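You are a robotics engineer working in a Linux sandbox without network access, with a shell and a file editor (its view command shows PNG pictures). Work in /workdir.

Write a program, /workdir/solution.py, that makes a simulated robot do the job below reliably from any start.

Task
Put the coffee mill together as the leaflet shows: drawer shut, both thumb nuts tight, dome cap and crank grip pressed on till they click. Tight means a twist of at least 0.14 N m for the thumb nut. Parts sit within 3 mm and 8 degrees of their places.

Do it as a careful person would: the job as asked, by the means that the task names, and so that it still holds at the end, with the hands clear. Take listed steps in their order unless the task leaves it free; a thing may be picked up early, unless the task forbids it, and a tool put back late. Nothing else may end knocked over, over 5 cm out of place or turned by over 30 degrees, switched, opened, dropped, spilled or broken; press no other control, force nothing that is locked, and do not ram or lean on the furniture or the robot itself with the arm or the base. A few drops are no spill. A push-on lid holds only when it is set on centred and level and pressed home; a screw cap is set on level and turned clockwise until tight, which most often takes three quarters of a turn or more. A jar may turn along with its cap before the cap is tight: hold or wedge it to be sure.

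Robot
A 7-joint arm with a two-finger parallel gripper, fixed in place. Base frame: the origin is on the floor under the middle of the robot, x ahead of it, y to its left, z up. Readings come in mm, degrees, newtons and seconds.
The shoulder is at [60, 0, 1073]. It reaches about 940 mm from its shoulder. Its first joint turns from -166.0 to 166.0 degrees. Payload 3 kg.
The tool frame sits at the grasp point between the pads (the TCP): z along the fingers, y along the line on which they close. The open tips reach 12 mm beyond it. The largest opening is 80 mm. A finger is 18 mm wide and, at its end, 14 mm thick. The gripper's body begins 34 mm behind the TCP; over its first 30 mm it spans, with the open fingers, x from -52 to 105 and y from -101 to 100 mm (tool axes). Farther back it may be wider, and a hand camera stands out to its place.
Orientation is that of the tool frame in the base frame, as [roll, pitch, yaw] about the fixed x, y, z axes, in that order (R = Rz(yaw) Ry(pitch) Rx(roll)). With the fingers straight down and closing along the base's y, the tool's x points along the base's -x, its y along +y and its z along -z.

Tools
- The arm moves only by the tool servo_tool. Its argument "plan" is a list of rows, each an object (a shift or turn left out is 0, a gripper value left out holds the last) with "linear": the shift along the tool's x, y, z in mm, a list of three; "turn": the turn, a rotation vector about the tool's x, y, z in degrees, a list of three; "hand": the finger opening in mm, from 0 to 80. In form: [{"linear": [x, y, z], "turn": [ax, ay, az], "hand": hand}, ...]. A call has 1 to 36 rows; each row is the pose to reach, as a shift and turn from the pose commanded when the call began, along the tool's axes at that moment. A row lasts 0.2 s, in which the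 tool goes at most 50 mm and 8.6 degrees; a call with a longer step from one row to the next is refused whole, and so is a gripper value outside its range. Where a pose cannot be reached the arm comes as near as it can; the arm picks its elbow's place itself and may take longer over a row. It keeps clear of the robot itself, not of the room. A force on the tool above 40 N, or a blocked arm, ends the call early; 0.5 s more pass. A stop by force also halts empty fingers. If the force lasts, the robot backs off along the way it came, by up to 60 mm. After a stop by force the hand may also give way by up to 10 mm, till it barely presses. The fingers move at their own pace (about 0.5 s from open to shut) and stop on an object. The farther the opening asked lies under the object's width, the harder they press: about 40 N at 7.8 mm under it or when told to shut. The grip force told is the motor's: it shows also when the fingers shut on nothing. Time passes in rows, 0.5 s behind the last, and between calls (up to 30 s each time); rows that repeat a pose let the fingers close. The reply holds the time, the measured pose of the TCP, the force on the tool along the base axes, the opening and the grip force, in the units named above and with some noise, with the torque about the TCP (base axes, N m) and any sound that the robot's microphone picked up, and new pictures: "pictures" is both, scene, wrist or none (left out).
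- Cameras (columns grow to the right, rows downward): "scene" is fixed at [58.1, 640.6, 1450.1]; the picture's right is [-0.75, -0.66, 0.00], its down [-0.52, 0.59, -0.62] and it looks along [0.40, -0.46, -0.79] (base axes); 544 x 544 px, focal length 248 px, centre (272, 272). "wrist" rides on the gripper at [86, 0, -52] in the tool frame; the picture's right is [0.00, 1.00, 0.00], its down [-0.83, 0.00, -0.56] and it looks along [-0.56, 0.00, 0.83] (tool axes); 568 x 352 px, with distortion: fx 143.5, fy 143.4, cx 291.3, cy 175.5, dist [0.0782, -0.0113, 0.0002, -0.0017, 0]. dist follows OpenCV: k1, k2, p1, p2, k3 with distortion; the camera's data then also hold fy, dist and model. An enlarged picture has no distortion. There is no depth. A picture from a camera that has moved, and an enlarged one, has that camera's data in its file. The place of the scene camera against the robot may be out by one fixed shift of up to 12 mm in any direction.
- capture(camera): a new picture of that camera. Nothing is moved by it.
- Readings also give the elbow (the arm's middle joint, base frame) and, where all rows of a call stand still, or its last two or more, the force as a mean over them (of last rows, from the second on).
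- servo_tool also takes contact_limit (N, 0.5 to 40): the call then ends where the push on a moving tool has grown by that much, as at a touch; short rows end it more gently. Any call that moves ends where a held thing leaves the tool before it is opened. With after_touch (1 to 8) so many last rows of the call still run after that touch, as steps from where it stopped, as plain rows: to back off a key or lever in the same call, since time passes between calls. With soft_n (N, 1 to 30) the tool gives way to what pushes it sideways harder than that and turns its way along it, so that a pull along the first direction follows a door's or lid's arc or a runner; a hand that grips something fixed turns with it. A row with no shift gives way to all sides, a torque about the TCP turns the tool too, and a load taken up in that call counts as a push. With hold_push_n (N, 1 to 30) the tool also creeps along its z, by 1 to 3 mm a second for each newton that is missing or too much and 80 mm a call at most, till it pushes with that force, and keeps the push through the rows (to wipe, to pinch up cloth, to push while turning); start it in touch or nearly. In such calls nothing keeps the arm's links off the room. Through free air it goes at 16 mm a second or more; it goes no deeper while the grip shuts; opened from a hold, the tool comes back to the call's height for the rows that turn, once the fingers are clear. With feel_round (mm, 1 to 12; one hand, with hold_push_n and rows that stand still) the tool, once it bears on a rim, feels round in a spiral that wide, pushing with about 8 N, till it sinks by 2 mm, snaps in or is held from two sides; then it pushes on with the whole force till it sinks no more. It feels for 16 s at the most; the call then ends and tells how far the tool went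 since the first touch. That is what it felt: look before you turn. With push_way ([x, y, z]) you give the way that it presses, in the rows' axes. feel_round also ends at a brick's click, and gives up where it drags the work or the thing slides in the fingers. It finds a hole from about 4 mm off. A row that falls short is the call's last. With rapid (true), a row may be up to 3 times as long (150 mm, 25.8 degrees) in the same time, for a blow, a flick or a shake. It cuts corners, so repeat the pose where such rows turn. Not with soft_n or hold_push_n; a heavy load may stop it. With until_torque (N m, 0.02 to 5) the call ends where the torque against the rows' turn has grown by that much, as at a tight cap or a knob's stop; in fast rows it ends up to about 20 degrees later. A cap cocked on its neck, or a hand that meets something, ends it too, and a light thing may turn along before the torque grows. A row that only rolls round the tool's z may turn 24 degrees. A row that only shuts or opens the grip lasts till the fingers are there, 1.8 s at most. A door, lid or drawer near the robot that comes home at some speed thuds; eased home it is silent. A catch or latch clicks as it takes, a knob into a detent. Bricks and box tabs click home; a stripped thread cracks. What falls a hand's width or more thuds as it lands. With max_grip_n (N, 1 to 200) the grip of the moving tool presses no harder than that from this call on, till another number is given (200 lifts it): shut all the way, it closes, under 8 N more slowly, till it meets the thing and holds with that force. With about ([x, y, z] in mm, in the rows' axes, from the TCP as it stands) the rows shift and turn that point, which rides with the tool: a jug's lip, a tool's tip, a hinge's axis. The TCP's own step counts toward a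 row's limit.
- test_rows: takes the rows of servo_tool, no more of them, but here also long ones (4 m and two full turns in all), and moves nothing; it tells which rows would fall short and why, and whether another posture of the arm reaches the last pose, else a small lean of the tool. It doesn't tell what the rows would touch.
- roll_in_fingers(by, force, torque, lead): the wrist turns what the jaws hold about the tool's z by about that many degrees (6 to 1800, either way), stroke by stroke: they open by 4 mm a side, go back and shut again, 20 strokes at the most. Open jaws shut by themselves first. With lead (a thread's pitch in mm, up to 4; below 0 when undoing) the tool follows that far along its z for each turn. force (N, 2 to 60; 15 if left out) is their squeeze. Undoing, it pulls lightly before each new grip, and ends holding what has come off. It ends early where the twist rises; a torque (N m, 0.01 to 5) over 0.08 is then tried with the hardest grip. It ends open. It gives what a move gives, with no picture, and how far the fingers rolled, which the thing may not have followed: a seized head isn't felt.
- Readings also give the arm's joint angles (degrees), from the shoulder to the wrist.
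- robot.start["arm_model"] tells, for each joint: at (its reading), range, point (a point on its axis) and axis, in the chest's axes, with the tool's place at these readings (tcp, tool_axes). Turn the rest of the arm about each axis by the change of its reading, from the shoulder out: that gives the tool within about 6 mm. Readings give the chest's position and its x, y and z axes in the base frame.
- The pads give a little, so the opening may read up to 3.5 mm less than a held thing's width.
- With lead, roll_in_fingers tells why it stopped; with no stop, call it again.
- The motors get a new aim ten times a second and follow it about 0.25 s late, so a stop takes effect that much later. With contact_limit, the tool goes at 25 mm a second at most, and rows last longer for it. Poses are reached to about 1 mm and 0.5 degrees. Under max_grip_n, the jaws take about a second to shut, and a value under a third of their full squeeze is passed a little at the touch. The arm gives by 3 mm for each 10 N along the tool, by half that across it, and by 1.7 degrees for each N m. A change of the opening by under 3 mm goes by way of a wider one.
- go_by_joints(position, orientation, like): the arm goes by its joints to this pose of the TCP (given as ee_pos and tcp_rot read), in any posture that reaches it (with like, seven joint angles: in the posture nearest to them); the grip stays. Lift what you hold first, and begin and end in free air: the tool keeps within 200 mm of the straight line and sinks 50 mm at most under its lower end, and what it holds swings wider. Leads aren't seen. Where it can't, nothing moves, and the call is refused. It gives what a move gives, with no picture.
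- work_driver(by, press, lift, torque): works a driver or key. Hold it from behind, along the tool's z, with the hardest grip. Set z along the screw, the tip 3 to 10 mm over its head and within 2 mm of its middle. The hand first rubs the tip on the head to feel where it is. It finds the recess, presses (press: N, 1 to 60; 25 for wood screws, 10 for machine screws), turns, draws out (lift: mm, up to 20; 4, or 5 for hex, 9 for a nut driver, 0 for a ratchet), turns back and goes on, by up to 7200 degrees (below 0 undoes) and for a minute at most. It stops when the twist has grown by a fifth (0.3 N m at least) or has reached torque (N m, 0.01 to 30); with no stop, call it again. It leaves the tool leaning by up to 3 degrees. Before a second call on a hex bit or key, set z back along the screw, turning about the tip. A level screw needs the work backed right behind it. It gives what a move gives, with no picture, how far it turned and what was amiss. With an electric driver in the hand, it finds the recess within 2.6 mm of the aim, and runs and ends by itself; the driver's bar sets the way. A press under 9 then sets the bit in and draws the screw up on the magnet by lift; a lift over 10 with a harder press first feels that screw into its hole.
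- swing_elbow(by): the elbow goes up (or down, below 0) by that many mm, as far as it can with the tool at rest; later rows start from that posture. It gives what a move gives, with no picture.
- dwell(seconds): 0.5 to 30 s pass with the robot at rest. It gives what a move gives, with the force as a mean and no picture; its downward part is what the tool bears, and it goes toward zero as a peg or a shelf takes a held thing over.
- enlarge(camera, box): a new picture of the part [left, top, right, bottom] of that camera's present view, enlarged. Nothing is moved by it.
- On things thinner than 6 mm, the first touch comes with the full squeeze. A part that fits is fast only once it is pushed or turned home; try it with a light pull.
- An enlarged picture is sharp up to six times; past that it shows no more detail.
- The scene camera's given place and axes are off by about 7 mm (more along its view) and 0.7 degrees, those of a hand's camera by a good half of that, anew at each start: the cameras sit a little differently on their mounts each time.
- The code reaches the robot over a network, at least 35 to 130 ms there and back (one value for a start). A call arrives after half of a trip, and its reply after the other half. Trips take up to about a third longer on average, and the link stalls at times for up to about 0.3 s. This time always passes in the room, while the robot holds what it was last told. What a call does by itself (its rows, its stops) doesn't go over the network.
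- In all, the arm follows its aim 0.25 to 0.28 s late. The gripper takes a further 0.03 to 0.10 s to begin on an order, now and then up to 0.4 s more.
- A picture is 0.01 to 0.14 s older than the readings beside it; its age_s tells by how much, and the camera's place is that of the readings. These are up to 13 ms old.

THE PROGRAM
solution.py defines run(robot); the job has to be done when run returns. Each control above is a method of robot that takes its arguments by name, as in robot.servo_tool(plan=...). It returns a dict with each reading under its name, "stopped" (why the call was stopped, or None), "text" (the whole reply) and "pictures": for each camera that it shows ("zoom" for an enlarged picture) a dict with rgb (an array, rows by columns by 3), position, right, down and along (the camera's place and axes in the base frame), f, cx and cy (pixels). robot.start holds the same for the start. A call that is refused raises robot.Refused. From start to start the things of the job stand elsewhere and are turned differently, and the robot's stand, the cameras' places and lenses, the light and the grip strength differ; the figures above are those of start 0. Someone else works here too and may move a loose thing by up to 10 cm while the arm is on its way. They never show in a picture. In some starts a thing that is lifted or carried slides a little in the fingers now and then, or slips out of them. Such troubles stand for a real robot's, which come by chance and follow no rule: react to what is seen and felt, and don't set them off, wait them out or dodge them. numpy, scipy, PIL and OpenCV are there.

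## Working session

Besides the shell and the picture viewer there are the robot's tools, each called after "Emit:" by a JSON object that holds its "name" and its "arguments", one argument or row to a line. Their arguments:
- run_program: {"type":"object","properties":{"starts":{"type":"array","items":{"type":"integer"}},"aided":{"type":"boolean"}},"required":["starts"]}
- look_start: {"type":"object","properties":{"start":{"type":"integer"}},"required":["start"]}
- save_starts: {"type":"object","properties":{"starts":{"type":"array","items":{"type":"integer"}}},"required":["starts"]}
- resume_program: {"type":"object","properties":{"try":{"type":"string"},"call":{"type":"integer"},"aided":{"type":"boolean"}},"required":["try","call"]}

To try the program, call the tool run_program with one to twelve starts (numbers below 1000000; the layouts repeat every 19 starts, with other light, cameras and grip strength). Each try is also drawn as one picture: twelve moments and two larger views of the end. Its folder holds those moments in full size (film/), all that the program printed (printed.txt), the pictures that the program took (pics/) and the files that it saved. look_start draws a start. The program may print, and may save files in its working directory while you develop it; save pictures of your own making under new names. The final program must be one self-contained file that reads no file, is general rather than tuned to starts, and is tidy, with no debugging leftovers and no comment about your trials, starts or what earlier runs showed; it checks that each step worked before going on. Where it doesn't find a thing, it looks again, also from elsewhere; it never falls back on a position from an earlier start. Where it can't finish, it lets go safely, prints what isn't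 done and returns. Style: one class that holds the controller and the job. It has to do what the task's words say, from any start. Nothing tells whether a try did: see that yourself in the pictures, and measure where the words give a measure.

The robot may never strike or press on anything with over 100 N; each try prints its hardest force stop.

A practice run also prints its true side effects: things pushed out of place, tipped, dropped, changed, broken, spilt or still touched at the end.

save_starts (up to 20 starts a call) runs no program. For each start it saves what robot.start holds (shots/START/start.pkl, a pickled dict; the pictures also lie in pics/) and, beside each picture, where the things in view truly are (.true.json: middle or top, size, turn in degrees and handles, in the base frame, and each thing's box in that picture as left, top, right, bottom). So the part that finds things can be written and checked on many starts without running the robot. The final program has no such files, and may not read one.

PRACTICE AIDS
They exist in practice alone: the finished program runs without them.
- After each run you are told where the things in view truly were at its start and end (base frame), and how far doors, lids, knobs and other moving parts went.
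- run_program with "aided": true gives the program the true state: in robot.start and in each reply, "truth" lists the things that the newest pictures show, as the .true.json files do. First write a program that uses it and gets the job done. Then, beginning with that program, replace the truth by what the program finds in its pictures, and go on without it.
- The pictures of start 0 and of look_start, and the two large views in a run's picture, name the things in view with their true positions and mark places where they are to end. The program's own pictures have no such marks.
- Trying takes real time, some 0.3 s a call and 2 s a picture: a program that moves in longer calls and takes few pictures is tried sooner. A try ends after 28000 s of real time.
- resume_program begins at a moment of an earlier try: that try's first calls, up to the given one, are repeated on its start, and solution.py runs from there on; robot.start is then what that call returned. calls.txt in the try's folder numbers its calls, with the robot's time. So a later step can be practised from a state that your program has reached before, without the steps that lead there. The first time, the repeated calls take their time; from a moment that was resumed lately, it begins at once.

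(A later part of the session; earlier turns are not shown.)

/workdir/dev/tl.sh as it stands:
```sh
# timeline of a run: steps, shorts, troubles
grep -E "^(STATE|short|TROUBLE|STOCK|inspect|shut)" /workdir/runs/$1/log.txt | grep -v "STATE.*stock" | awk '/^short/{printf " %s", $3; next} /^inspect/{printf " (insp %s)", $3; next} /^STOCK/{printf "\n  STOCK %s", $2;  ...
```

```bash
cd /workdir && cat src/m2_seeing.py src/e_finding.py
```

```text
    # ------------------------------------------------------------ seeing

    def zoom(self, centre, height):
        """An enlarged view of the part of the hand camera's picture round a pixel."""
        half = self.lens.size * np.clip(height / self.lens.size[1], 1 / 6, 1) / 2
        centre = np.clip(centre, half, self.lens.size - half)
        window = np.rint(np.r_[centre - half, centre + half]).astype(int).tolist()
        view = make_view(self.robot.enlarge(camera="wrist", box=window)["pictures"]["zoom"])
        view.frame = view.told @ self.mount_error
        drift = (view.told @ inverse(self.mount) - self.tool)[:3, 3]
        self.reading_bias, self.aim = self.reading_bias + drift, moved(self.aim, drift)
        half_open = pose((0, self.reading["opening"] / 2, 0))
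        view.cover = [make_part("finger", self.tool @ pose(turn=(0, 0, side)) @ half_open) for side in (0, 180)]
        view.cover += self.load()
        return view

    def lens_pixels(self, points):
        self.lens.frame = self.tool @ self.mount @ self.mount_error
        return project(self.lens, points)

    def look_at(self, points):
        """A view that takes in the points as closely as it can."""
        pixels = np.clip(self.lens_pixels(points), 0, self.lens.size)
        share = (np.ptp(pixels, axis=0) + 22) / self.lens.size
        return self.zoom((pixels.min(0) + pixels.max(0)) / 2, share.max() * self.lens.size[1])

    def look_round(self):
        """Views of all of the table that lies near the camera."""
        points = apply(self.table.frame, lattice(*map(steps, self.table.low, self.table.high, (30, 30)), [0]))
        pixels = self.lens_pixels(points[norm(points - (self.tool @ self.mount)[:3, 3], axis=1) < 520])
        tile = self.lens.size / 3
        return [self.zoom(centre, tile[1] + 3) for centre in lattice((0.5, 1.5, 2.5), (0.5, 1.5)) * tile
                if (np.abs(pixels - centre) < tile / 2).all(1).sum() > 6]

    def locate_table(self, camera):
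        """Finds the table with the scene camera, or with the hand camera as the wrist turns."""
        views, place = [make_view(self.robot.capture(camera=camera)["pictures"][camera])], self.tool[:3, 3]
        for heading in (-90, 0, 90) if camera == "wrist" else ():
            self.move(hand_pose(place, bearing(place - self.shoulder) + heading, 10))
            views.append(self.zoom(self.lens.size / 2, self.lens.size[1]))
        table = find_table(views, table_tone(views, 0.008), USUAL_TABLE_HEIGHT)
        require(table, "the table is not to be seen")
        self.table = table

    def first_survey(self):
        """Looks the table over, and learns from the finger pads and the large parts how the camera sits."""
        views, equations, offsets = [], [np.c_[np.zeros((3, 3)), 0.5 * np.eye(3)]], [np.zeros(3)]
        for index, station in enumerate(STATIONS):
            self.move(self.station(*station))
            views += self.look_round()
            if index == 1:
                self.set_fingers(0)
                pad_view = self.zoom(self.lens_pixels(self.tool[:3, 3]), 90)
                self.set_fingers(80)
            equations.append(np.c_[self.tool[:3, :3], np.eye(3)])
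            offsets.append((self.tool @ self.mount)[:3, 3] - self.reading["ee_pos"])
        self.mount[:3, 3] = np.linalg.lstsq(np.vstack(equations), np.concatenate(offsets), rcond=None)[0][:3]
        self.calibrate(views, pad_view)
        self.take_stock(views)

    def calibrate(self, views, pad_view):
        tool, pad_view.cover = pad_view.told @ inverse(self.mount), []
        first_guess = inverse(self.mount) @ inverse(find_pads(pad_view, tool)) @ pad_view.told
        for view in views + [pad_view]:
            view.frame = view.told @ first_guess
        self.tone = table_tone(views)
        self.table = find_table(views, self.tone, USUAL_TABLE_HEIGHT) or self.table
        space = self.space(views)
        large = [make_part(kind, frame, (8, 8, 5, 0.02, 0.02, 8)) for kind in ("case", "hopper", "block")
                 for frame in colour_guesses(kind, space, [np.eye(4)], [0])[:1]]
        anchor = (make_part("pads", tool, (0.3, 0.3, 0.3, 0.01, 0.01, 0.01)), [pad_view])
        slack = (3, 3, 3, 0.6, 0.6, 0.6)
        fit([anchor] + [(part, views) for part in large], (6, 5, 4, 3, 2, 1.4, 1, 0.6), large, slack)
        large = [best_turned(part, views, [other for other in large if other is not part], self.tone) for part in large]
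        large = [part for part in large if part.score > LIKELY]
        require(large, "the mill's parts are not to be seen")
        fit([anchor] + [(part, views) for part in large], (0.6, 0.4, 0.3), large, slack)
        self.mount_error = inverse(pad_view.told) @ pad_view.frame
        self.table = find_table(views, self.tone, np.median([part.frame[2, 3] for part in large])) or self.table

    def space(self, views, level=0):
        """The colours in the space over the table, but for the leaflets and the wall."""
        table = self.table
        space = colour_space(views, self.tone, table.frame, (*table.low, level), (*table.high, level + 135))
        heights = clutter_heights(views, self.tone, table, [])[1]
        leaflets = ndimage.binary_opening(heights[:, -1] > 280, np.ones(40))[:, None] & (heights > 0)
        leaflets[:, :-130 // CELL] = False
        for shares in space.shares.values():
            shares[leaflets] = shares[:, -2:] = 0
        return space

    def part(self, kind, fitted=False):
        return next((part for part in self.parts if part.kind == kind and bool(part.step) == fitted), None)

    def others(self, *parts):
        return [other for other in self.parts if not any(other is part for part in (self.held, *parts))]

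    def forget(self, part):
        self.parts = [other for other in self.parts if other is not part]

    def missing(self):
        kinds = list(KIT)
        for part in self.parts:
            kinds.remove(part.kind)
        return kinds

    def take_stock(self, views):
        """Checks the known parts against views of the whole table, and searches these for the rest."""
        self.tone = table_tone(views)
        space, case = self.space(views), self.part("case")
        if case and not self.track_mill(views):
            self.find_mill(views)
        for part in self.others(case):
            if not part.step and not (track(part, views, self.parts)
                                      and rate(part, views, self.others(part), self.tone) > SURE):
                self.forget(part)
        for kind in self.missing():
            part = search(kind, space, views, self.parts, self.tone)
            if part and part.score > LIKELY:
                self.parts.append(part)
        for part in self.others(case):
            stray = part.step and not part.home and search(part.kind, space, views, self.parts, self.tone)
            if stray and stray.score > SURE:
                self.forget(part)
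                self.parts.append(stray)
        cells, heights = clutter_heights(views, self.tone, self.table, self.parts)
        lows = ndimage.minimum_filter(heights, 3)
        self.clutter = thin(np.concatenate([(cells + np.maximum(heights - drop, lows)[..., None] * UP)[heights > 0]
                                            for drop in range(0, 300, 10)]), 10)

    def survey(self, kinds):
        """Looks the table over, each time from other places, till these kinds of part are found."""
        views = []
        for _ in STATION_SHIFTS:
            if not self.held:
                self.set_fingers(80)
            for station in np.add(STATIONS, next(self.station_shifts)):
                self.travel(self.station(*station))
                views += self.look_round()
            self.take_stock(views[-70:])
            if all(self.part(kind) for kind in kinds):
                return
        raise LookupError(f"the {name_of(next(kind for kind in kinds if not self.part(kind)))} is not to be found")

    def sight(self, part, tolerance=0):
        """Refits a loose part from where the hand is; a change within the tolerance is not taken up."""
        view, others, before = self.look_at(cloud_of([part])), self.others(part), part.frame
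        if len(edges_in_sight(view, part, others)[0]) > 0.3 * len(edges_in_sight(view, part, [])[0]):
            require(track(part, [view], others), f"the {name_of(part.kind)} is not where it was")
        if norm((part.frame - before)[:3, 3]) < tolerance:
            part.frame = before

    def sight_mill(self):
        require(self.track_mill(), "the mill is not where it was")

    def mill_mark(self):
        """The part by which the mill's place is best told."""
        return self.part("hopper", fitted=True) or self.part("case")

    def shift_mill(self, frame):
        """Takes the case and all that is fitted to it to where its mark is seen."""
        change = frame @ inverse(self.mill_mark().frame)
        spot = self.mill_mark().frame[:3, 3]
        change = pose((*frame[:2, 3], spot[2]), bearing(change[:3, 0]) * UP) @ pose(-spot)
        for part in self.parts:
            if part.step or part.kind == "case":
                part.frame = change @ part.frame

    def track_mill(self, views=None):
        """Follows the mill's small moves; False if it is plainly not about where it was."""
        mark = self.mill_mark()
        views, others = views or [self.look_at(cloud_of([mark]))], self.others(mark)
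        if sum(len(edges_in_sight(view, mark, others)[0]) for view in views) < 60:
            return True
        seen = make_part(mark.kind, mark.frame, (5, 5, 0.1, 0.02, 0.02, 3))
        found = track(seen, views, others) and seen.score > SURE * (mark.kind == "hopper")
        if found:
            self.shift_mill(seen.frame)
        return found

    def find_mill(self, views):
        """Searches the table for a mill that has been moved."""
        mark = self.mill_mark()
        found = search(mark.kind, self.space(views, (mark.frame - self.table.frame)[2, 3]), views, [], self.tone)
        require(found and found.score > LIKELY and tilt(found.frame) < 8, "the mill is not to be seen")
        half_turned = mark.kind == "hopper" and found.frame[:3, 0] @ mark.frame[:3, 0] < 0
        self.shift_mill(moved(found.frame, turn=180 * half_turned * UP))

    def load(self):
        """What the fingers hold, at its present place, as a list."""
        return [make_part(self.held.kind, self.tool @ self.in_hand)] if self.held else []

    def check_hold(self):
        """Measures how the held part sits between the fingers; tells whether it still sits as before.

        It is taken to have slid only where that fits the view clearly better, and a wide swing counts as unlikely."""
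        kind, span = self.held.kind, np.arange(-12, 12.1, 0.6)
        spins = [pose(turn=yaw * UP) for yaw in (range(-15, 16, 3) if kind in ("crank", "hopper") else [0])]
        view = self.look_at(cloud_of([make_part(kind, self.tool @ self.in_hand @ spin) for spin in spins]))
        view.cover.pop()
        for thing in [view, *view.cover]:
            thing.frame = inverse(self.tool) @ thing.frame
        kept = make_part(kind, self.in_hand, (0.1, 0.5, 0.05, 0.5, 0.05, 1))
        guesses = [max((make_part(kind, pose(turn=(0, pitch, 0)) @ self.in_hand @ spin,
                                  FREE if len(spins) > 1 else (2, 0.5, 2, 1, give, 1))
                        for pitch, spin in product(pitches, spins)),
                       key=lambda part: slide(part, [view], [], lattice(span, [0], span)))
                   for pitches, give in (([0], 0.1), (range(-24, 25, 4), 8))]
        for part in [kept] + guesses:
            fit([(part, [view])], (1.2, 0.8, 0.5, 0.3, 0.2)[part is kept:])
            part.score = edge_score(part, [view], []) * (1 - (turn_between(self.in_hand, part.frame)[1] / 60) ** 2)
        slid = max(guesses, key=lambda part: part.score)
        best = slid if slid.score > 1.15 * kept.score + 0.03 else kept
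        self.note("hyp", kept.score, slid.score, middle_of(slid) - middle_of(kept), turn_between(kept.frame, slid.frame))
        self.in_hand, self.held.frame, self.held.score = best.frame, self.tool @ best.frame, best.score
        return best is kept
# ---------------------------------------------------------------- finding parts

# Ranges of warmth, greenness and brightness, taken against the table top in the same light.
COLOURS = dict(
    walnut=((0.40, -0.18, -1.9), (0.90, -0.07, -0.25)),
    brass=((0.45, -0.018, -1.7), (1.90, 0.30, 0.80)),
    beech=((0.33, -0.085, -1.5), (0.85, -0.015, 0.50)),
    iron=((-0.10, -0.16, -3.0), (0.15, -0.04, -0.10)),
    steel=((-0.08, -0.15, -0.7), (0.35, -0.04, 0.90)),
    nylon=((0.00, -0.12, -0.8), (0.32, -0.035, 0.90)),
    nickel=((-0.08, -0.15, -0.9), (0.42, -0.035, 0.90)),
)
CELL = 5
LIKELY, SURE = 0.26, 0.36


def has_colour(tones, colour):
    low, high = COLOURS[colour]
    burnt_out = (tones[..., 1] < -0.9) & (colour in ("beech", "steel", "nylon", "nickel"))
    return ((tones > low) & (tones < high)).all(-1) | burnt_out


def colour_votes(part, views, others, tone, only=None):
    """For each sighting of a point on the part's faces, whether it has the part's colour."""
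    body, votes = part.body, [np.zeros(0, bool)]
    mirrors_table = (body.colours == "steel") & (body.skin[:, 1] @ part.frame[2, :3] < 0.5)
    chosen = np.flatnonzero(body.colours == only if only else (body.colours != "any") & ~mirrors_table)
    chosen = chosen[::1 + len(chosen) // 500]
    for view in views:
        if shows(view, middle_of(part), body.radius):
            rays = unit(apply(inverse(part.frame), view.frame[:3, 3]) - body.skin[chosen, 0])
            facing = chosen[(rays * body.skin[chosen, 1]).sum(1) > 0.25]
            points = apply(part.frame, body.skin[facing, 0])
            seen = in_sight(view, points, [part, *others])
            tones, colours = look_up(view.tones, project(view, points[seen])) - tone, body.colours[facing[seen]]
            votes += [has_colour(tones[colours == colour], colour) for colour in set(colours)]
    return np.concatenate(votes)


def rate(part, views, others, tone):
    """How well the views bear the part out, by its edges and its colour; a single sighting counts for little."""
    votes, sightings = colour_votes(part, views, others, tone), sum(shows(view, middle_of(part), 0) for view in views)
    trust = min(1, votes.sum() / (len(votes) + 3) / 0.6) * min(1, 0.1 + 0.4 * sightings)
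    part.score = trust * edge_score(part, views, others)
    return part.score


def past_the_hand(view, pixels):
    """Which pixels show neither the fingers nor what these hold."""
    axes = [np.arange(4.5, size - 5, 8) for size in view.size[::-1]]
    rays = np.pad((lattice(*axes)[:, ::-1] - view.centre) / view.focal, ((0, 0), (0, 1)), constant_values=1)
    return look_up(in_sight(view, apply(view.frame, 300 * rays), []).reshape(*map(len, axes)), (pixels - 4.5) / 8)


def colour_space(views, tone, frame, low, high):
    """For each colour and each cell of a block of space, the share of the views that show it there."""
    axes = [np.arange(start, end, CELL) for start, end in zip(low, high)]
    points = apply(frame, lattice(*axes))
    counts = np.zeros((len(points), 8), np.uint8)
    for view in views:
        flags = [has_colour(view.tones[::2, ::2] - tone, colour) for colour in COLOURS]
        pixels = project(view, points)
        inside = in_picture(view, pixels)
        inside[inside] = past_the_hand(view, pixels[inside])
        counts[inside] += look_up(np.dstack(flags + [np.ones_like(flags[0])]), pixels[inside] / 2)
    shares = (counts[:, :-1] / (counts[:, -1:] + np.float32(2))).T.reshape(-1, *map(len, axes))
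    return Record(shares=dict(zip(COLOURS, shares)), frame=frame @ pose(low))


def colour_guesses(kind, space, tips, levels):
    """Poses at which the part would cover cells of its colour, the likeliest first.

    The part is tipped in each given way, turned all round and set on each level."""
    body, guesses = SHAPES[kind], []
    shares = space.shares[body.solids[0].colour]
    too_wide = int(min((body.high - body.low)[:2]) / CELL) + 3
    too_long = int(2 * body.radius / CELL) + 6
    filled = ndimage.grey_closing(shares, (3, 3, 1))
    shares = shares - 0.9 * np.max([ndimage.grey_opening(filled, size)
                                    for size in ((too_wide, too_wide, 1), (too_long, 1, 1), (1, too_long, 1))], 0)
    shares -= 0.6 * ndimage.uniform_filter(shares, (int(3 * body.radius / CELL),) * 2 + (1,))
    rim = int(body.radius / CELL) + 1
    padded = np.pad(shares, ((rim, rim), (rim, rim), (0, 0))).transpose(2, 0, 1).copy()
    for tip, level in product(tips, levels):
        skin = body.skin[body.colours == body.solids[0].colour]
        skin = apply(tip, skin[skin[:, 1] @ tip[2, :3] > -0.3, 0] - body.middle)
        skin = skin[np.linspace(0, len(skin) - 1, 97).astype(int)]
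        height = level - apply(tip, body.skin[:, 0] - body.middle)[:, 2].min()
        even = body.round and abs(tip[2, 2]) > 0.99
        turns = [pose(turn=(0, 0, yaw)) for yaw in steps(0, 360, 360 if even else np.degrees(CELL / body.radius))]
        scores = np.zeros((len(turns),) + shares.shape[:2], np.float32)
        for score, turn in zip(scores, turns):
            for x, y, z in np.rint((apply(turn, skin) + height * UP) / CELL + (rim, rim, 0)).astype(int):
                score += padded[min(z, len(padded) - 1), x:x + score.shape[0], y:y + score.shape[1]] / len(skin)
        peaks = (scores == ndimage.maximum_filter(scores, 3, mode="wrap")) & (scores > 0.02)
        for turn, x, y in np.argwhere(peaks)[np.argsort(-scores[peaks])[:100]]:
            frame = space.frame @ pose((x * CELL, y * CELL, height)) @ turns[turn] @ tip @ pose(-body.middle)
            guesses.append((scores[turn, x, y], frame))
    return [frame for _, frame in sorted(guesses, key=lambda guess: -guess[0])]


def overlaps(part, others):
    """Whether a good share of the part would lie inside one of the others."""
    points = apply(part.frame, part.body.skin[::3, 0] - 1.5 * part.body.skin[::3, 1])
    return any((depth_in(other.body.solids, apply(inverse(other.frame), points)) > 0).mean() > 0.25 for other in others
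               if norm(middle_of(other) - middle_of(part)) < other.body.radius + part.body.radius)


def is_borne(part, floor, others):
    """Whether the part's foot is on the table or over another part."""
    points = cloud_of([part])
    foot = points[points[:, 2] < points[:, 2].min() + 1].mean(0)
    return foot[2] < floor + 3 or any((np.abs(apply(inverse(other.frame), foot) - other.body.middle)
                                       < other.body.high - other.body.middle)[:2].all() for other in others)


def best_fits(guesses, tries, floor, views, others, tone):
    """Tries guessed parts against the edges in the views; gives the fitted ones that can rest so, the best first."""
    parts = []
    for part in guesses:
        alike = sum(norm(middle_of(part) - middle_of(other)) < 0.6 * part.body.radius for other in parts)
        if alike < max(4, tries // 8) and is_borne(part, floor, others) and not overlaps(part, others):
            parts.append(part)
        if len(parts) == tries:
            break
    if parts and parts[0].slack == STANDING:
        span = np.arange(-6, 6.1, 1.2)
        changes = lattice(span, span, [0], [0], [0], [0] if parts[0].body.round else (-3, -1.5, 0, 1.5, 3))
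        parts = sorted(parts, key=lambda part: -slide(part, views, others, changes))[:6]
    for part in parts:
        fit([(part, views)], (4, 3, 2) * (part.slack == FREE) + (1.5, 1, 0.6, 0.4), others)
        rate(part, views, others, tone)
    return sorted((part for part in parts if is_borne(part, floor + 2, others) and not overlaps(part, others)),
                  key=lambda part: -part.score)


def best_turned(part, views, others, tone):
    """Tells apart the quarter turns of a part that cover nearly the same space."""
    twins = [make_part(part.kind, part.frame, part.slack) for _ in range(4 if part.kind in ("case", "hopper") else 2)]
    for index, twin in enumerate(twins):
        nudge(twin, np.r_[0, 0, 0, part.frame[:3, 2] * index * 360 / len(twins)])
        fit([(twin, views)], (2, 1, 0.6, 0.4), others)
        rate(twin, views, others, tone)
    if part.kind == "case":
        return max(twins, key=lambda twin: (colour_votes(twin, views, others, tone, "brass") - 0.25).sum())
    return max(twins, key=lambda twin: twin.score)


def grounded(body, tip):
    """The pose of a body that is tipped in this way and touches the level zero."""
    return pose(-apply(tip, body.skin[:, 0])[:, 2].min() * UP) @ tip


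def resting_tips(kind):
    """The ways other than upright in which a part can lie on a flat top or lean on an edge."""
    body = SHAPES[kind]
    ways = unit(lattice(*[np.arange(-12, 13)] * 3))
    ways = thin(ways[norm(ways, axis=1) > 0], 0.06)
    if body.round:
        ways = revolve(1.0, 0.0, np.radians(np.arange(-90, 91, 2)))[:, [0, 2, 1]]
    heights = ((body.skin[:, 0].mean(0) - body.cloud) @ ways.T).max(0)
    stable = [way for way, height in zip(ways, heights) if way[2] < 0.9 and height <= heights[ways @ way > 0.99].min()]
    tips = [pose(turn=turn_onto(way, UP) if way[2] > -0.999 else (0, 180, 0)) for way in stable]
    return tips + [pose(turn=(0, lean, 0)) for lean in range(15, 80 if kind == "spindle" else 40, 12) if body.round]


def rolled_over(part):
    """A round part in each of its lying poses, with its widest section over the same spot."""
    radii, heights = part.body.solids[0].corners.T
    waist, level = heights[radii > 0.97 * radii.max()].mean() * UP, cloud_of([part])[:, 2].min()
    for tip in resting_tips(part.kind):
        for yaw in steps(0, 360, 360 if tilt(tip) > 175 else min(30, 400 / part.body.radius)) if tilt(tip) > 78 else ():
            frame = pose(turn=yaw * UP) @ grounded(part.body, tip)
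            yield make_part(part.kind, pose((*apply(part.frame - frame, waist)[:2], level)) @ frame, FREE)


def search(kind, space, views, others, tone):
    """The best fit of a kind of part: upright if that is borne out well, else in any resting pose."""
    tops, floor = dict(block=14, hopper=4, drawer=4, case=80), space.frame[2, 3]
    levels = {0} | {round(other.frame[2, 3] - floor + tops[other.kind]) for other in others if other.kind in tops}
    small = SHAPES[kind].round
    frames = colour_guesses(kind, space, [np.eye(4)], [5] if kind == "spindle" else levels if small else [0])
    fits = best_fits([make_part(kind, frame) for frame in frames], 50 if small else 16, floor, views, others, tone)
    if fits and not small:
        fits = [best_turned(fits[0], views, others, tone)]
    if not (fits and fits[0].score > SURE) and kind not in ("case", "block"):
        frames = colour_guesses(kind, space, [np.eye(4)] + resting_tips(kind), levels)
        fits += best_fits([make_part(kind, frame, FREE) for frame in frames], 50, floor, views, others, tone)
        for part in sorted(fits, key=lambda part: -part.score)[:1]:
            fits += (best_fits(rolled_over(part), 500, floor, views, others, tone) if small
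                     else [best_turned(part, views, others, tone)])
    return max(fits, key=lambda part: part.score * (1.12 if part.slack == STANDING else 1), default=None)


def track(part, views, others, reach=6):
    """Refits a part near its last pose; if the views do not bear that out, it keeps that pose."""
    before, span = part.frame, np.linspace(-reach, reach, 13)
    slide(part, views, others, lattice(span, span))
    fit([(part, views)], (1.2, 0.7, 0.4, 0.25), others)
    part.score = edge_score(part, views, others)
    if part.score < LIKELY:
        part.frame = before
    return part.score >= LIKELY


def find_pads(view, tool):
    """Where the view shows the dark pads of the shut fingers, between their pale backs."""
    pads, shifts = make_part("pads", tool, (3, 3, 3, 0.01, 0.01, 0.01)), lattice(*[range(-14, 15)] * 3)
    pale, dark = (look_up(view.tones, project(view, apply(tool, lattice([8.7], (-y, y), (-4, 2, 7))) + shifts[:, None]))
                  for y in (10.5, 6.5))
    contrast = pale[..., 2].min(1) - dark[..., 2].max(1)
    slide(pads, [view], [], shifts[contrast >= contrast.max() - 0.3])
    slide(pads, [view], [], shifts / 7)
    fit([(pads, [view])], (1, 0.6, 0.3))
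    return pads.frame


def clutter_heights(views, tone, table, parts):
    """Cells of the table top, and how high whatever else stands there may be; leaflets lean on the wall.

    A patch that lies wholly beside a tall part is table that this part hides."""
    axes = [np.arange(low, high, CELL) for low, high in zip(table.low, table.high)]
    cells = apply(table.frame, lattice(*axes, [0])).reshape(*map(len, axes), 3)
    taken = ndimage.median_filter(bare(views, tone, cells)[0] == 0, 5)
    points = cloud_of(parts)
    off_parts, off_tall = (KDTree(chosen[:, :2]).query(cells[..., :2])[0]
                           for chosen in (points, points[points[:, 2] > table.frame[2, 3] + 60]))
    taken = ndimage.binary_opening(taken & (off_parts > 12), np.ones((4, 4)))
    taken = ndimage.binary_dilation(ndimage.binary_propagation(taken & (off_tall > 65), mask=taken))
    by_wall = axes[1] > table.high[1] - 140
    heights = 150.0 * taken
    heights[:, by_wall] = np.minimum(2.8 * CELL * np.cumsum(taken[:, by_wall], 1), 305)
    return cells, heights
```

Emit:
{"name": "run_program", "arguments": {
  "starts": [400,403,406,408,411,414],
  "aided": true
}}

```text
start 400: the program ran to its end; ended at 1790 s after 1340 calls; force stops 0; side effects: none; picture: runs/038_start400/film.png
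truly, at the start (base frame, mm): coffee mill case middle [540.0, 352.0, 787.0], turned -39.0 degrees; burr ring middle [322.0, 628.0, 750.0], turned -69.0 degrees; mill spindle middle [515.0, 523.0, 807.0], turned -39.0 degrees; bean hopper middle [638.0, 194.0, 769.0], turned 125.0 degrees; spindle sleeve middle [369.0, 210.0, 746.0], turned 156.0 degrees; setting wheel middle [440.0, 543.0, 758.0], turned -60.0 degrees; mill crank middle [436.0, 197.0, 750.0], turned -120.0 degrees; mill drawer middle [226.0, 360.0, 758.0], turned 37.0 degrees; thumb nut middle [360.0, 286.0, 749.0], turned 33.0 degrees; thumb nut middle [372.0, 433.0, 749.0], turned -163.0 degrees; dome cap middle [424.0, 279.0, 748.0], turned 30.0 degrees; crank grip middle [312.0, 375.0, 759.0], turned 22.0 degrees; parts block middle [453.0, 534.0, 747.0], turned -39.0 degrees; spoon pot middle [64.0, 552.0, 782.0], turned -45.0 degrees
truly, at the end (base frame, mm): coffee mill case middle [622.0, 171.0, 787.0], turned -74.0 degrees; burr ring middle [622.0, 172.0, 818.0], turned -112.0 degrees; mill spindle middle [623.0, 170.0, 861.0], turned -58.0 degrees; bean hopper middle [623.0, 171.0, 849.0], turned -74.0 degrees; setting wheel middle [623.0, 170.0, 895.0], turned -107.0 degrees; mill crank middle [632.0, 133.0, 906.0], turned -76.0 degrees; mill drawer middle [596.0, 163.0, 774.0], turned -74.0 degrees; thumb nut middle [565.0, 203.0, 833.0], turned 83.0 degrees; thumb nut middle [679.0, 140.0, 833.0], turned 130.0 degrees; dome cap middle [623.0, 170.0, 925.0], turned 17.0 degrees; crank grip middle [641.0, 96.0, 919.0], turned -23.0 degrees; leaflet middle [748.0, 359.0, 888.0], turned -45.0 degrees; light switch rocker middle [874.0, 308.0, 1193.0], turned to 7.0 degrees (shut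 -7.0, open 7.0)
truly, parts that move: light switch rocker turns from -7 (shut) to 7 (open) degrees: 7 at the start, 7 to 7 on the way, 7 at the end
Fitting the drawer: the case left the fingers.
Fitting the burr ring: the burr ring left the fingers.
Fitting the burr ring: the burr ring is not where it was.
Fitting the crank: the crank left the fingers.
The coffee mill is put together.

start 403: the program ran to its end; ended at 1517 s after 1072 calls; force stops 0; side effects: none; picture: runs/038_start403/film.png
truly, at the start (base frame, mm): coffee mill case middle [648.0, 374.0, 787.0], turned -48.0 degrees; burr ring middle [395.0, 592.0, 750.0], turned 77.0 degrees; mill spindle middle [571.0, 482.0, 807.0], turned -36.0 degrees; bean hopper middle [794.0, 233.0, 769.0], turned -117.0 degrees; spindle sleeve middle [342.0, 349.0, 746.0], turned -106.0 degrees; setting wheel middle [538.0, 431.0, 758.0], turned -102.0 degrees; mill crank middle [557.0, 156.0, 750.0], turned 105.0 degrees; mill drawer middle [460.0, 302.0, 758.0], turned -61.0 degrees; thumb nut middle [595.0, 258.0, 749.0], turned 30.0 degrees; thumb nut middle [609.0, 93.0, 749.0], turned 12.0 degrees; dome cap middle [517.0, 537.0, 762.0], turned -141.0 degrees; crank grip middle [332.0, 543.0, 759.0], turned -160.0 degrees; parts block middle [509.0, 490.0, 747.0], turned -36.0 degrees; spoon pot middle [205.0, 552.0, 782.0], turned -45.0 degrees; cup peg middle [244.0, 647.0, 787.0], turned -45.0 degrees; cup peg middle [286.0, 689.0, 787.0], turned -45.0 degrees
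truly, at the end (base frame, mm): coffee mill case middle [646.0, 354.0, 787.0], turned -88.0 degrees; burr ring middle [645.0, 354.0, 818.0], turned 34.0 degrees; mill spindle middle [646.0, 353.0, 861.0], turned -65.0 degrees; bean hopper middle [646.0, 353.0, 849.0], turned -88.0 degrees; setting wheel middle [646.0, 352.0, 895.0], turned -114.0 degrees; mill crank middle [648.0, 315.0, 907.0], turned -87.0 degrees; mill drawer middle [619.0, 353.0, 774.0], turned -88.0 degrees; thumb nut middle [598.0, 398.0, 833.0], turned -96.0 degrees; thumb nut middle [694.0, 310.0, 833.0], turned -11.0 degrees; dome cap middle [646.0, 352.0, 924.0], turned -153.0 degrees; crank grip middle [650.0, 276.0, 920.0], turned 158.0 degrees; parts block middle [509.0, 490.0, 747.0], turned -36.0 degrees; leaflet middle [882.0, 362.0, 888.0], turned -43.0 degrees
The coffee mill is put together.

start 406: the program ran to its end; ended at 1493 s after 1111 calls; force stops 0; side effects: none; picture: runs/038_start406/film.png
truly, at the start (base frame, mm): coffee mill case middle [215.0, 618.0, 787.0], turned -117.0 degrees; burr ring middle [-222.0, 638.0, 750.0], turned 91.0 degrees; mill spindle middle [58.0, 675.0, 807.0], turned -2.0 degrees; bean hopper middle [400.0, 579.0, 769.0], turned 99.0 degrees; spindle sleeve middle [-99.0, 762.0, 746.0], turned 138.0 degrees; setting wheel middle [102.0, 403.0, 744.0], turned -138.0 degrees; mill crank middle [227.0, 435.0, 750.0], turned 145.0 degrees; mill drawer middle [42.0, 505.0, 758.0], turned -159.0 degrees; thumb nut middle [380.0, 402.0, 749.0], turned 145.0 degrees; thumb nut middle [385.0, 688.0, 749.0], turned -43.0 degrees; dome cap middle [-8.0, 717.0, 748.0], turned -107.0 degrees; crank grip middle [-89.0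, 538.0, 759.0], turned -133.0 degrees
truly, at the end (base frame, mm): coffee mill case middle [235.0, 539.0, 787.0], turned 165.0 degrees; burr ring middle [235.0, 540.0, 818.0], turned 47.0 degrees; mill spindle middle [234.0, 540.0, 861.0], turned -65.0 degrees; bean hopper middle [234.0, 539.0, 849.0], turned 165.0 degrees; setting wheel middle [234.0, 540.0, 895.0], turned -152.0 degrees; mill crank middle [198.0, 551.0, 907.0], turned 164.0 degrees; mill drawer middle [242.0, 566.0, 774.0], turned 165.0 degrees; thumb nut middle [178.0, 507.0, 833.0], turned 150.0 degrees; thumb nut middle [291.0, 572.0, 833.0], turned -108.0 degrees; dome cap middle [233.0, 541.0, 924.0], turned -136.0 degrees; crank grip middle [161.0, 561.0, 920.0], turned -163.0 degrees; leaflet middle [275.0, 782.0, 888.0], turned 0.0 degrees; parts block middle [2.0, 647.0, 747.0], turned -2.0 degrees
Fitting the sleeve: the sleeve is not where it was.
The coffee mill is put together.

start 408: the program ran to its end; ended at 1533 s after 1135 calls; force stops 0; side effects: none; picture: runs/038_start408/film.png
truly, at the start (base frame, mm): coffee mill case middle [516.0, 429.0, 787.0], turned -61.0 degrees; burr ring middle [264.0, 534.0, 750.0], turned 137.0 degrees; mill spindle middle [482.0, 606.0, 807.0], turned -35.0 degrees; bean hopper middle [644.0, 290.0, 769.0], turned 81.0 degrees; spindle sleeve middle [186.0, 497.0, 746.0], turned 96.0 degrees; setting wheel middle [264.0, 666.0, 744.0], turned 135.0 degrees; mill crank middle [444.0, 290.0, 750.0], turned 49.0 degrees; mill drawer middle [306.0, 407.0, 758.0], turned -123.0 degrees; thumb nut middle [558.0, 209.0, 749.0], turned -50.0 degrees; thumb nut middle [411.0, 340.0, 749.0], turned 173.0 degrees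; dome cap middle [321.0, 592.0, 748.0], turned 82.0 degrees; crank grip middle [347.0, 525.0, 759.0], turned -66.0 degrees; parts block middle [420.0, 613.0, 747.0], turned -35.0 degrees
truly, at the end (base frame, mm): coffee mill case middle [516.0, 427.0, 787.0], turned -80.0 degrees; burr ring middle [517.0, 427.0, 818.0], turned 120.0 degrees; mill spindle middle [516.0, 426.0, 861.0], turned -34.0 degrees; bean hopper middle [516.0, 426.0, 849.0], turned 100.0 degrees; setting wheel middle [517.0, 425.0, 895.0], turned 100.0 degrees; mill crank middle [524.0, 388.0, 907.0], turned -79.0 degrees; mill drawer middle [489.0, 421.0, 774.0], turned -79.0 degrees; thumb nut middle [570.0, 389.0, 833.0], turned -66.0 degrees; thumb nut middle [463.0, 464.0, 833.0], turned -166.0 degrees; dome cap middle [517.0, 425.0, 925.0], turned 62.0 degrees; crank grip middle [531.0, 350.0, 919.0], turned 7.0 degrees; parts block middle [420.0, 613.0, 747.0], turned -35.0 degrees; leaflet middle [758.0, 482.0, 888.0], turned -45.0 degrees
Fitting the crank grip: the crank grip left the fingers.
The coffee mill is put together.

start 411: the program ran to its end; ended at 2966 s after 2496 calls; force stops 0; side effects: cm cap on the floor; picture: runs/038_start411/film.png
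truly, at the start (base frame, mm): coffee mill case middle [548.0, 345.0, 787.0], turned 130.0 degrees; burr ring middle [221.0, 370.0, 750.0], turned 81.0 degrees; mill spindle middle [441.0, 472.0, 807.0], turned -57.0 degrees; bean hopper middle [667.0, 225.0, 769.0], turned -123.0 degrees; mill crank middle [559.0, 151.0, 750.0], turned -76.0 degrees; mill drawer middle [403.0, 243.0, 758.0], turned 140.0 degrees; thumb nut middle [357.0, 337.0, 749.0], turned -133.0 degrees; thumb nut middle [580.0, 47.0, 749.0], turned -36.0 degrees; dome cap middle [307.0, 419.0, 748.0], turned -60.0 degrees
truly, at the end (base frame, mm): coffee mill case middle [488.0, 308.0, 787.0], turned -42.0 degrees; burr ring middle [488.0, 309.0, 818.0], turned 56.0 degrees; mill spindle middle [489.0, 308.0, 861.0], turned -59.0 degrees; bean hopper middle [489.0, 308.0, 849.0], turned -42.0 degrees; setting wheel middle [490.0, 308.0, 895.0], turned -154.0 degrees; mill crank middle [518.0, 284.0, 907.0], turned -39.0 degrees; mill drawer middle [470.0, 288.0, 774.0], turned -42.0 degrees; thumb nut middle [423.0, 304.0, 833.0], turned -165.0 degrees; thumb nut middle [553.0, 312.0, 833.0], turned -43.0 degrees; leaflet middle [702.0, 402.0, 888.0], turned -44.0 degrees; parts block middle [386.0, 502.0, 747.0], turned -57.0 degrees; light switch rocker middle [838.0, 343.0, 1193.0], turned to 7.0 degrees (shut -7.0, open 7.0)
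truly, parts that move: light switch rocker turns from -7 (shut) to 7 (open) degrees: 7 at the start, 7 to 7 on the way, 7 at the end
Fitting the drawer: the drawer left the fingers.
Fitting the hopper: the hopper is not where it was.
Fitting the dome cap: the dome cap does not sit as it should.
Fitting the dome cap: the dome cap does not sit as it should.
Fitting the dome cap: the dome cap does not sit as it should.
Fitting the dome cap: the dome cap does not sit as it should.
Fitting the dome cap: the dome cap does not sit as it should.
Fitting the dome cap: the dome cap does not sit as it should.
Fitting the dome cap: the dome cap does not sit as it should.
Fitting the dome cap: the dome cap does not sit as it should.
Fitting the dome cap: the dome cap does not sit as it should.
Fitting the dome cap: the dome cap does not sit as it should.
Fitting the dome cap: the dome cap does not sit as it should.
Fitting the dome cap: the dome cap does not sit as it should.
Stopped: 12 attempts failed. Not done: dome cap, crank grip, crank, drawer.

start 414: the program ran to its end; ended at 3296 s after 2747 calls; force stops 0; side effects: cm cap on the floor; picture: runs/038_start414/film.png
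truly, at the start (base frame, mm): coffee mill case middle [529.0, 263.0, 787.0], turned 56.0 degrees; burr ring middle [578.0, 386.0, 750.0], turned -159.0 degrees; mill spindle middle [473.0, 487.0, 807.0], turned -58.0 degrees; bean hopper middle [687.0, 59.0, 769.0], turned -36.0 degrees; spindle sleeve middle [500.0, 533.0, 746.0], turned -24.0 degrees; setting wheel middle [332.0, 435.0, 744.0], turned 28.0 degrees; mill crank middle [381.0, 214.0, 750.0], turned -92.0 degrees; mill drawer middle [312.0, 319.0, 758.0], turned -39.0 degrees; thumb nut middle [568.0, 98.0, 749.0], turned -122.0 degrees; thumb nut middle [572.0, 4.0, 749.0], turned -138.0 degrees; dome cap middle [354.0, 536.0, 762.0], turned -45.0 degrees; crank grip middle [212.0, 370.0, 759.0], turned -46.0 degrees
truly, at the end (base frame, mm): coffee mill case middle [570.0, 241.0, 787.0], turned -76.0 degrees; burr ring middle [570.0, 241.0, 818.0], turned -174.0 degrees; mill spindle middle [570.0, 240.0, 861.0], turned -87.0 degrees; bean hopper middle [570.0, 240.0, 849.0], turned 104.0 degrees; setting wheel middle [570.0, 239.0, 895.0], turned -1.0 degrees; mill crank middle [579.0, 203.0, 907.0], turned -76.0 degrees; mill drawer middle [543.0, 234.0, 774.0], turned -76.0 degrees; thumb nut middle [625.0, 207.0, 833.0], turned -133.0 degrees; thumb nut middle [514.0, 275.0, 833.0], turned -129.0 degrees; crank grip middle [212.0, 370.0, 759.0], turned -46.0 degrees; leaflet middle [776.0, 336.0, 888.0], turned -46.0 degrees; light switch rocker middle [909.0, 273.0, 1193.0], turned to 7.0 degrees (shut -7.0, open 7.0); parts block middle [418.0, 518.0, 747.0], turned -58.0 degrees
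truly, parts that move: light switch rocker turns from -7 (shut) to 7 (open) degrees: 7 at the start, 7 to 7 on the way, 7 at the end
Fitting the spindle: the hand cannot get at the spindle.
Fitting the spindle: the hand cannot get at the spindle.
Fitting the spindle: the hand cannot get at the spindle.
Fitting the spindle: the spindle is not where it was.
Fitting the spindle: the hand cannot get at the spindle.
Fitting the spindle: the hand cannot get at the spindle.
Fitting the dome cap: the dome cap is not where it was.
Fitting the dome cap: the dome cap does not sit as it should.
Fitting the dome cap: the dome cap does not sit as it should.
Fitting the dome cap: the dome cap does not sit as it should.
Fitting the dome cap: the dome cap does not sit as it should.
Fitting the dome cap: the dome cap does not sit as it should.
Fitting the dome cap: the dome cap does not sit as it should.
Fitting the dome cap: the dome cap does not sit as it should.
Fitting the dome cap: the dome cap does not sit as it should.
Fitting the dome cap: the dome cap does not sit as it should.
Fitting the dome cap: the dome cap does not sit as it should.
Fitting the dome cap: the dome cap does not sit as it should.
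Stopped: 12 attempts failed. Not done: dome cap, crank grip, crank, drawer.
```

```bash
cd /workdir; for s in 411 414; do echo == $s; grep -E "^TIP" runs/038_start$s/log.txt; sh dev/tl.sh 038_start$s | cut -c1-170 | head -60; grep HEARD runs/038_start$s/log.txt | awk '{print $1,$NF}' | tr '\n' ';'; done; for s in 400 403 406 408; do grep -E "^TIP" runs/038_start$s/log.txt;  sh dev/tl.sh 038_start$s | grep STOCK | head -3; done
```

```text
== 411
TIP ('spindle', 'cap')
TIPPED spindle RuntimeError('the spindle is not where it was')

  STOCK 65
  STOCK 170 spi 0.35/t92  cap 0.49/t101 
STATE 170 drawer
TROUBLE 180 drawer RuntimeError('the drawer left the fingers') lose_hold < act < follow < move < pick_up < set_aside < site_case < put_on
  STOCK 246 cap 0.51/t98  spi 0.41/t95 
STATE 246 drawer -2.85
shut 3.09 (insp 0.60)
STATE 324 ring 0.24 (insp 0.86)
STATE 356 spindle 0.65 (insp 0.61)
STATE 407 hopper
TROUBLE 412 hopper RuntimeError('the hopper is not where it was') require < sight < grip < pick_up < put_on
  STOCK 475 cap 0.34/t40 
STATE 475 hopper 0.18 (insp 0.76)
STATE 504 nut 6.04 (insp 0.71)
STATE 771 nut 5.74 (insp 0.71)
STATE 1009 sleeve 0.64 (insp 0.86)
STATE 1040 wheel 0.24 (insp 0.75)
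STATE 1067 crank -0.34 (insp 0.69)
STATE 1093 cap 11.68 11.58 11.39 10.22 2.53 (insp 0.24) (insp 0.26) (insp 0.27) (insp 0.23)
TROUBLE 1217 cap RuntimeError('the dome cap does not sit as it should') require
  STOCK 1281
STATE 1281 cap (insp 0.22) (insp 0.15) (insp 0.33) (insp 0.24)
TROUBLE 1336 cap RuntimeError('the dome cap does not sit as it should') require
  STOCK 1393
STATE 1393 cap (insp 0.22) (insp 0.08) (insp 0.26) (insp 0.25)
TROUBLE 1448 cap RuntimeError('the dome cap does not sit as it should') require
  STOCK 1510
STATE 1510 cap (insp 0.20) (insp 0.15) (insp 0.26) (insp 0.15)
TROUBLE 1565 cap RuntimeError('the dome cap does not sit as it should') require
  STOCK 1629
STATE 1629 cap (insp 0.28) (insp 0.18) (insp 0.31) (insp 0.24)
TROUBLE 1684 cap RuntimeError('the dome cap does not sit as it should') require
  STOCK 1741
STATE 1741 cap (insp 0.24) (insp 0.29) (insp 0.26) (insp 0.27)
TROUBLE 1796 cap RuntimeError('the dome cap does not sit as it should') require
  STOCK 1858
STATE 1858 cap (insp 0.15) (insp 0.13) (insp 0.27) (insp 0.16)
TROUBLE 1913 cap RuntimeError('the dome cap does not sit as it should') require
  STOCK 1977
STATE 1977 cap (insp 0.20) (insp 0.26) (insp 0.21) (insp 0.25)
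TROUBLE 2032 cap RuntimeError('the dome cap does not sit as it should') require
  STOCK 2089
STATE 2089 cap (insp 0.24) (insp 0.22) (insp 0.15) (insp 0.16)
TROUBLE 2144 cap RuntimeError('the dome cap does not sit as it should') require
  STOCK 2207
STATE 2207 cap (insp 0.26) (insp 0.24) (insp 0.28) (insp 0.15)
TROUBLE 2262 cap RuntimeError('the dome cap does not sit as it should') require
  STOCK 2326
STATE 2326 cap (insp 0.23) (insp 0.18) (insp 0.34) (insp 0.24)
TROUBLE 2381 cap RuntimeError('the dome cap does not sit as it should') require
  STOCK 2438
STATE 2438 cap (insp 0.22) (insp 0.14) (insp 0.20) (insp 0.23)
TROUBLE 2493 cap RuntimeError('the dome cap does not sit as it should') require
1161 thud;1162 thud;== 414
TIP ('spindle', 'cap')
TIPPED spindle RuntimeError('the spindle is not where it was')
TIPPED cap RuntimeError('the dome cap is not where it was')

  STOCK 61
  STOCK 168 spi 0.35/t81  cap 0.55/t178 
STATE 168 drawer -1.78
shut -0.75 (insp 0.56)
STATE 227 ring 0.66 (insp 0.86)
STATE 256 spindle
TROUBLE 256 spindle RuntimeError('the hand cannot get at the spindle') plan_aside < set_aside < put_on
  STOCK 322 cap 0.49/t179  0.49/t179 MISSING spindle
STATE 322 spindle
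  STOCK 391 cap 0.60/t178  spi 0.38/t80 
TROUBLE 391 spindle RuntimeError('the hand cannot get at the spindle') plan_aside < set_aside < put_on
  STOCK 461 cap 0.56/t178  spi 0.35/t80 
STATE 461 spindle
TROUBLE 461 spindle RuntimeError('the hand cannot get at the spindle') plan_aside < set_aside < put_on
  STOCK 528 cap 0.50/t180  spi 0.29/t90 
STATE 528 spindle
TROUBLE 532 spindle RuntimeError('the spindle is not where it was') require < sight < grip < pick_up < set_aside < put_on
  STOCK 601 cap 0.59/t178  spi 0.39/t80 
STATE 601 spindle
TROUBLE 601 spindle RuntimeError('the hand cannot get at the spindle') plan_aside < set_aside < put_on
  STOCK 671 cap 0.56/t178  spi 0.37/t80 
STATE 671 spindle
TROUBLE 671 spindle RuntimeError('the hand cannot get at the spindle') plan_aside < set_aside < put_on
  STOCK 737 cap 0.52/t179  spi 0.31/t86 
STATE 737 spindle 0.95 (insp 0.60)
STATE 804 hopper 0.44 (insp 0.74)
STATE 835 nut 5.83 (insp 0.76)
STATE 1073 nut 6.31 (insp 0.76)
STATE 1312 sleeve 0.16 (insp 0.87)
STATE 1339 wheel -1.21 (insp 0.77)
STATE 1365 crank 0.78 (insp 0.63)
STATE 1392 cap
TROUBLE 1414 cap RuntimeError('the dome cap is not where it was') require < sight < set_aside < put_on
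  STOCK 1483
STATE 1483 cap -1.90 (insp 0.21) (insp 0.22) (insp 0.11) (insp 0.19)
TROUBLE 1560 cap RuntimeError('the dome cap does not sit as it should') require
  STOCK 1628
STATE 1628 cap (insp 0.30) (insp 0.26) (insp 0.25) (insp 0.19)
TROUBLE 1683 cap RuntimeError('the dome cap does not sit as it should') require
  STOCK 1743
STATE 1743 cap (insp 0.27) (insp 0.24) (insp 0.11) (insp 0.18)
TROUBLE 1798 cap RuntimeError('the dome cap does not sit as it should') require
  STOCK 1858
STATE 1858 cap (insp 0.26) (insp 0.22) (insp 0.12) (insp 0.23)
TROUBLE 1913 cap RuntimeError('the dome cap does not sit as it should') require
  STOCK 1981
STATE 1981 cap (insp 0.31) (insp 0.29) (insp 0.30) (insp 0.19)
TROUBLE 2036 cap RuntimeError('the dome cap does not sit as it should') require
  STOCK 2097
STATE 2097 cap (insp 0.30) (insp 0.25) (insp 0.10) (insp 0.19)
TROUBLE 2152 cap RuntimeError('the dome cap does not sit as it should') require
  STOCK 2212
STATE 2212 cap (insp 0.24) (insp 0.11) (insp 0.25) (insp 0.11)
TROUBLE 2267 cap RuntimeError('the dome cap does not sit as it should') require
  STOCK 2335
STATE 2335 cap (insp 0.32) (insp 0.29) (insp 0.27) (insp 0.12)
TROUBLE 2390 cap RuntimeError('the dome cap does not sit as it should') require
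  STOCK 2450
STATE 2450 cap (insp 0.24) (insp 0.11) (insp 0.23) (insp 0.11)
1505 thud;TIP ('spindle',)
TIPPED spindle RuntimeError('the spindle is not where it was')
  STOCK 64
  STOCK 154 spi 0.31/t93 
  STOCK 232 spi 0.37/t95 
TIP ('spindle',)
TIPPED spindle RuntimeError('the spindle is not where it was')
  STOCK 64
  STOCK 150 spi 0.39/t92 
TIP ('spindle',)
TIPPED spindle RuntimeError('the spindle is not where it was')
  STOCK 65
  STOCK 152 spi 0.31/t95 
  STOCK 878
TIP ('spindle',)
TIPPED spindle RuntimeError('the spindle is not where it was')
  STOCK 64
  STOCK 151 spi 0.38/t95 
  STOCK 1044 gri 0.63/t79 
```

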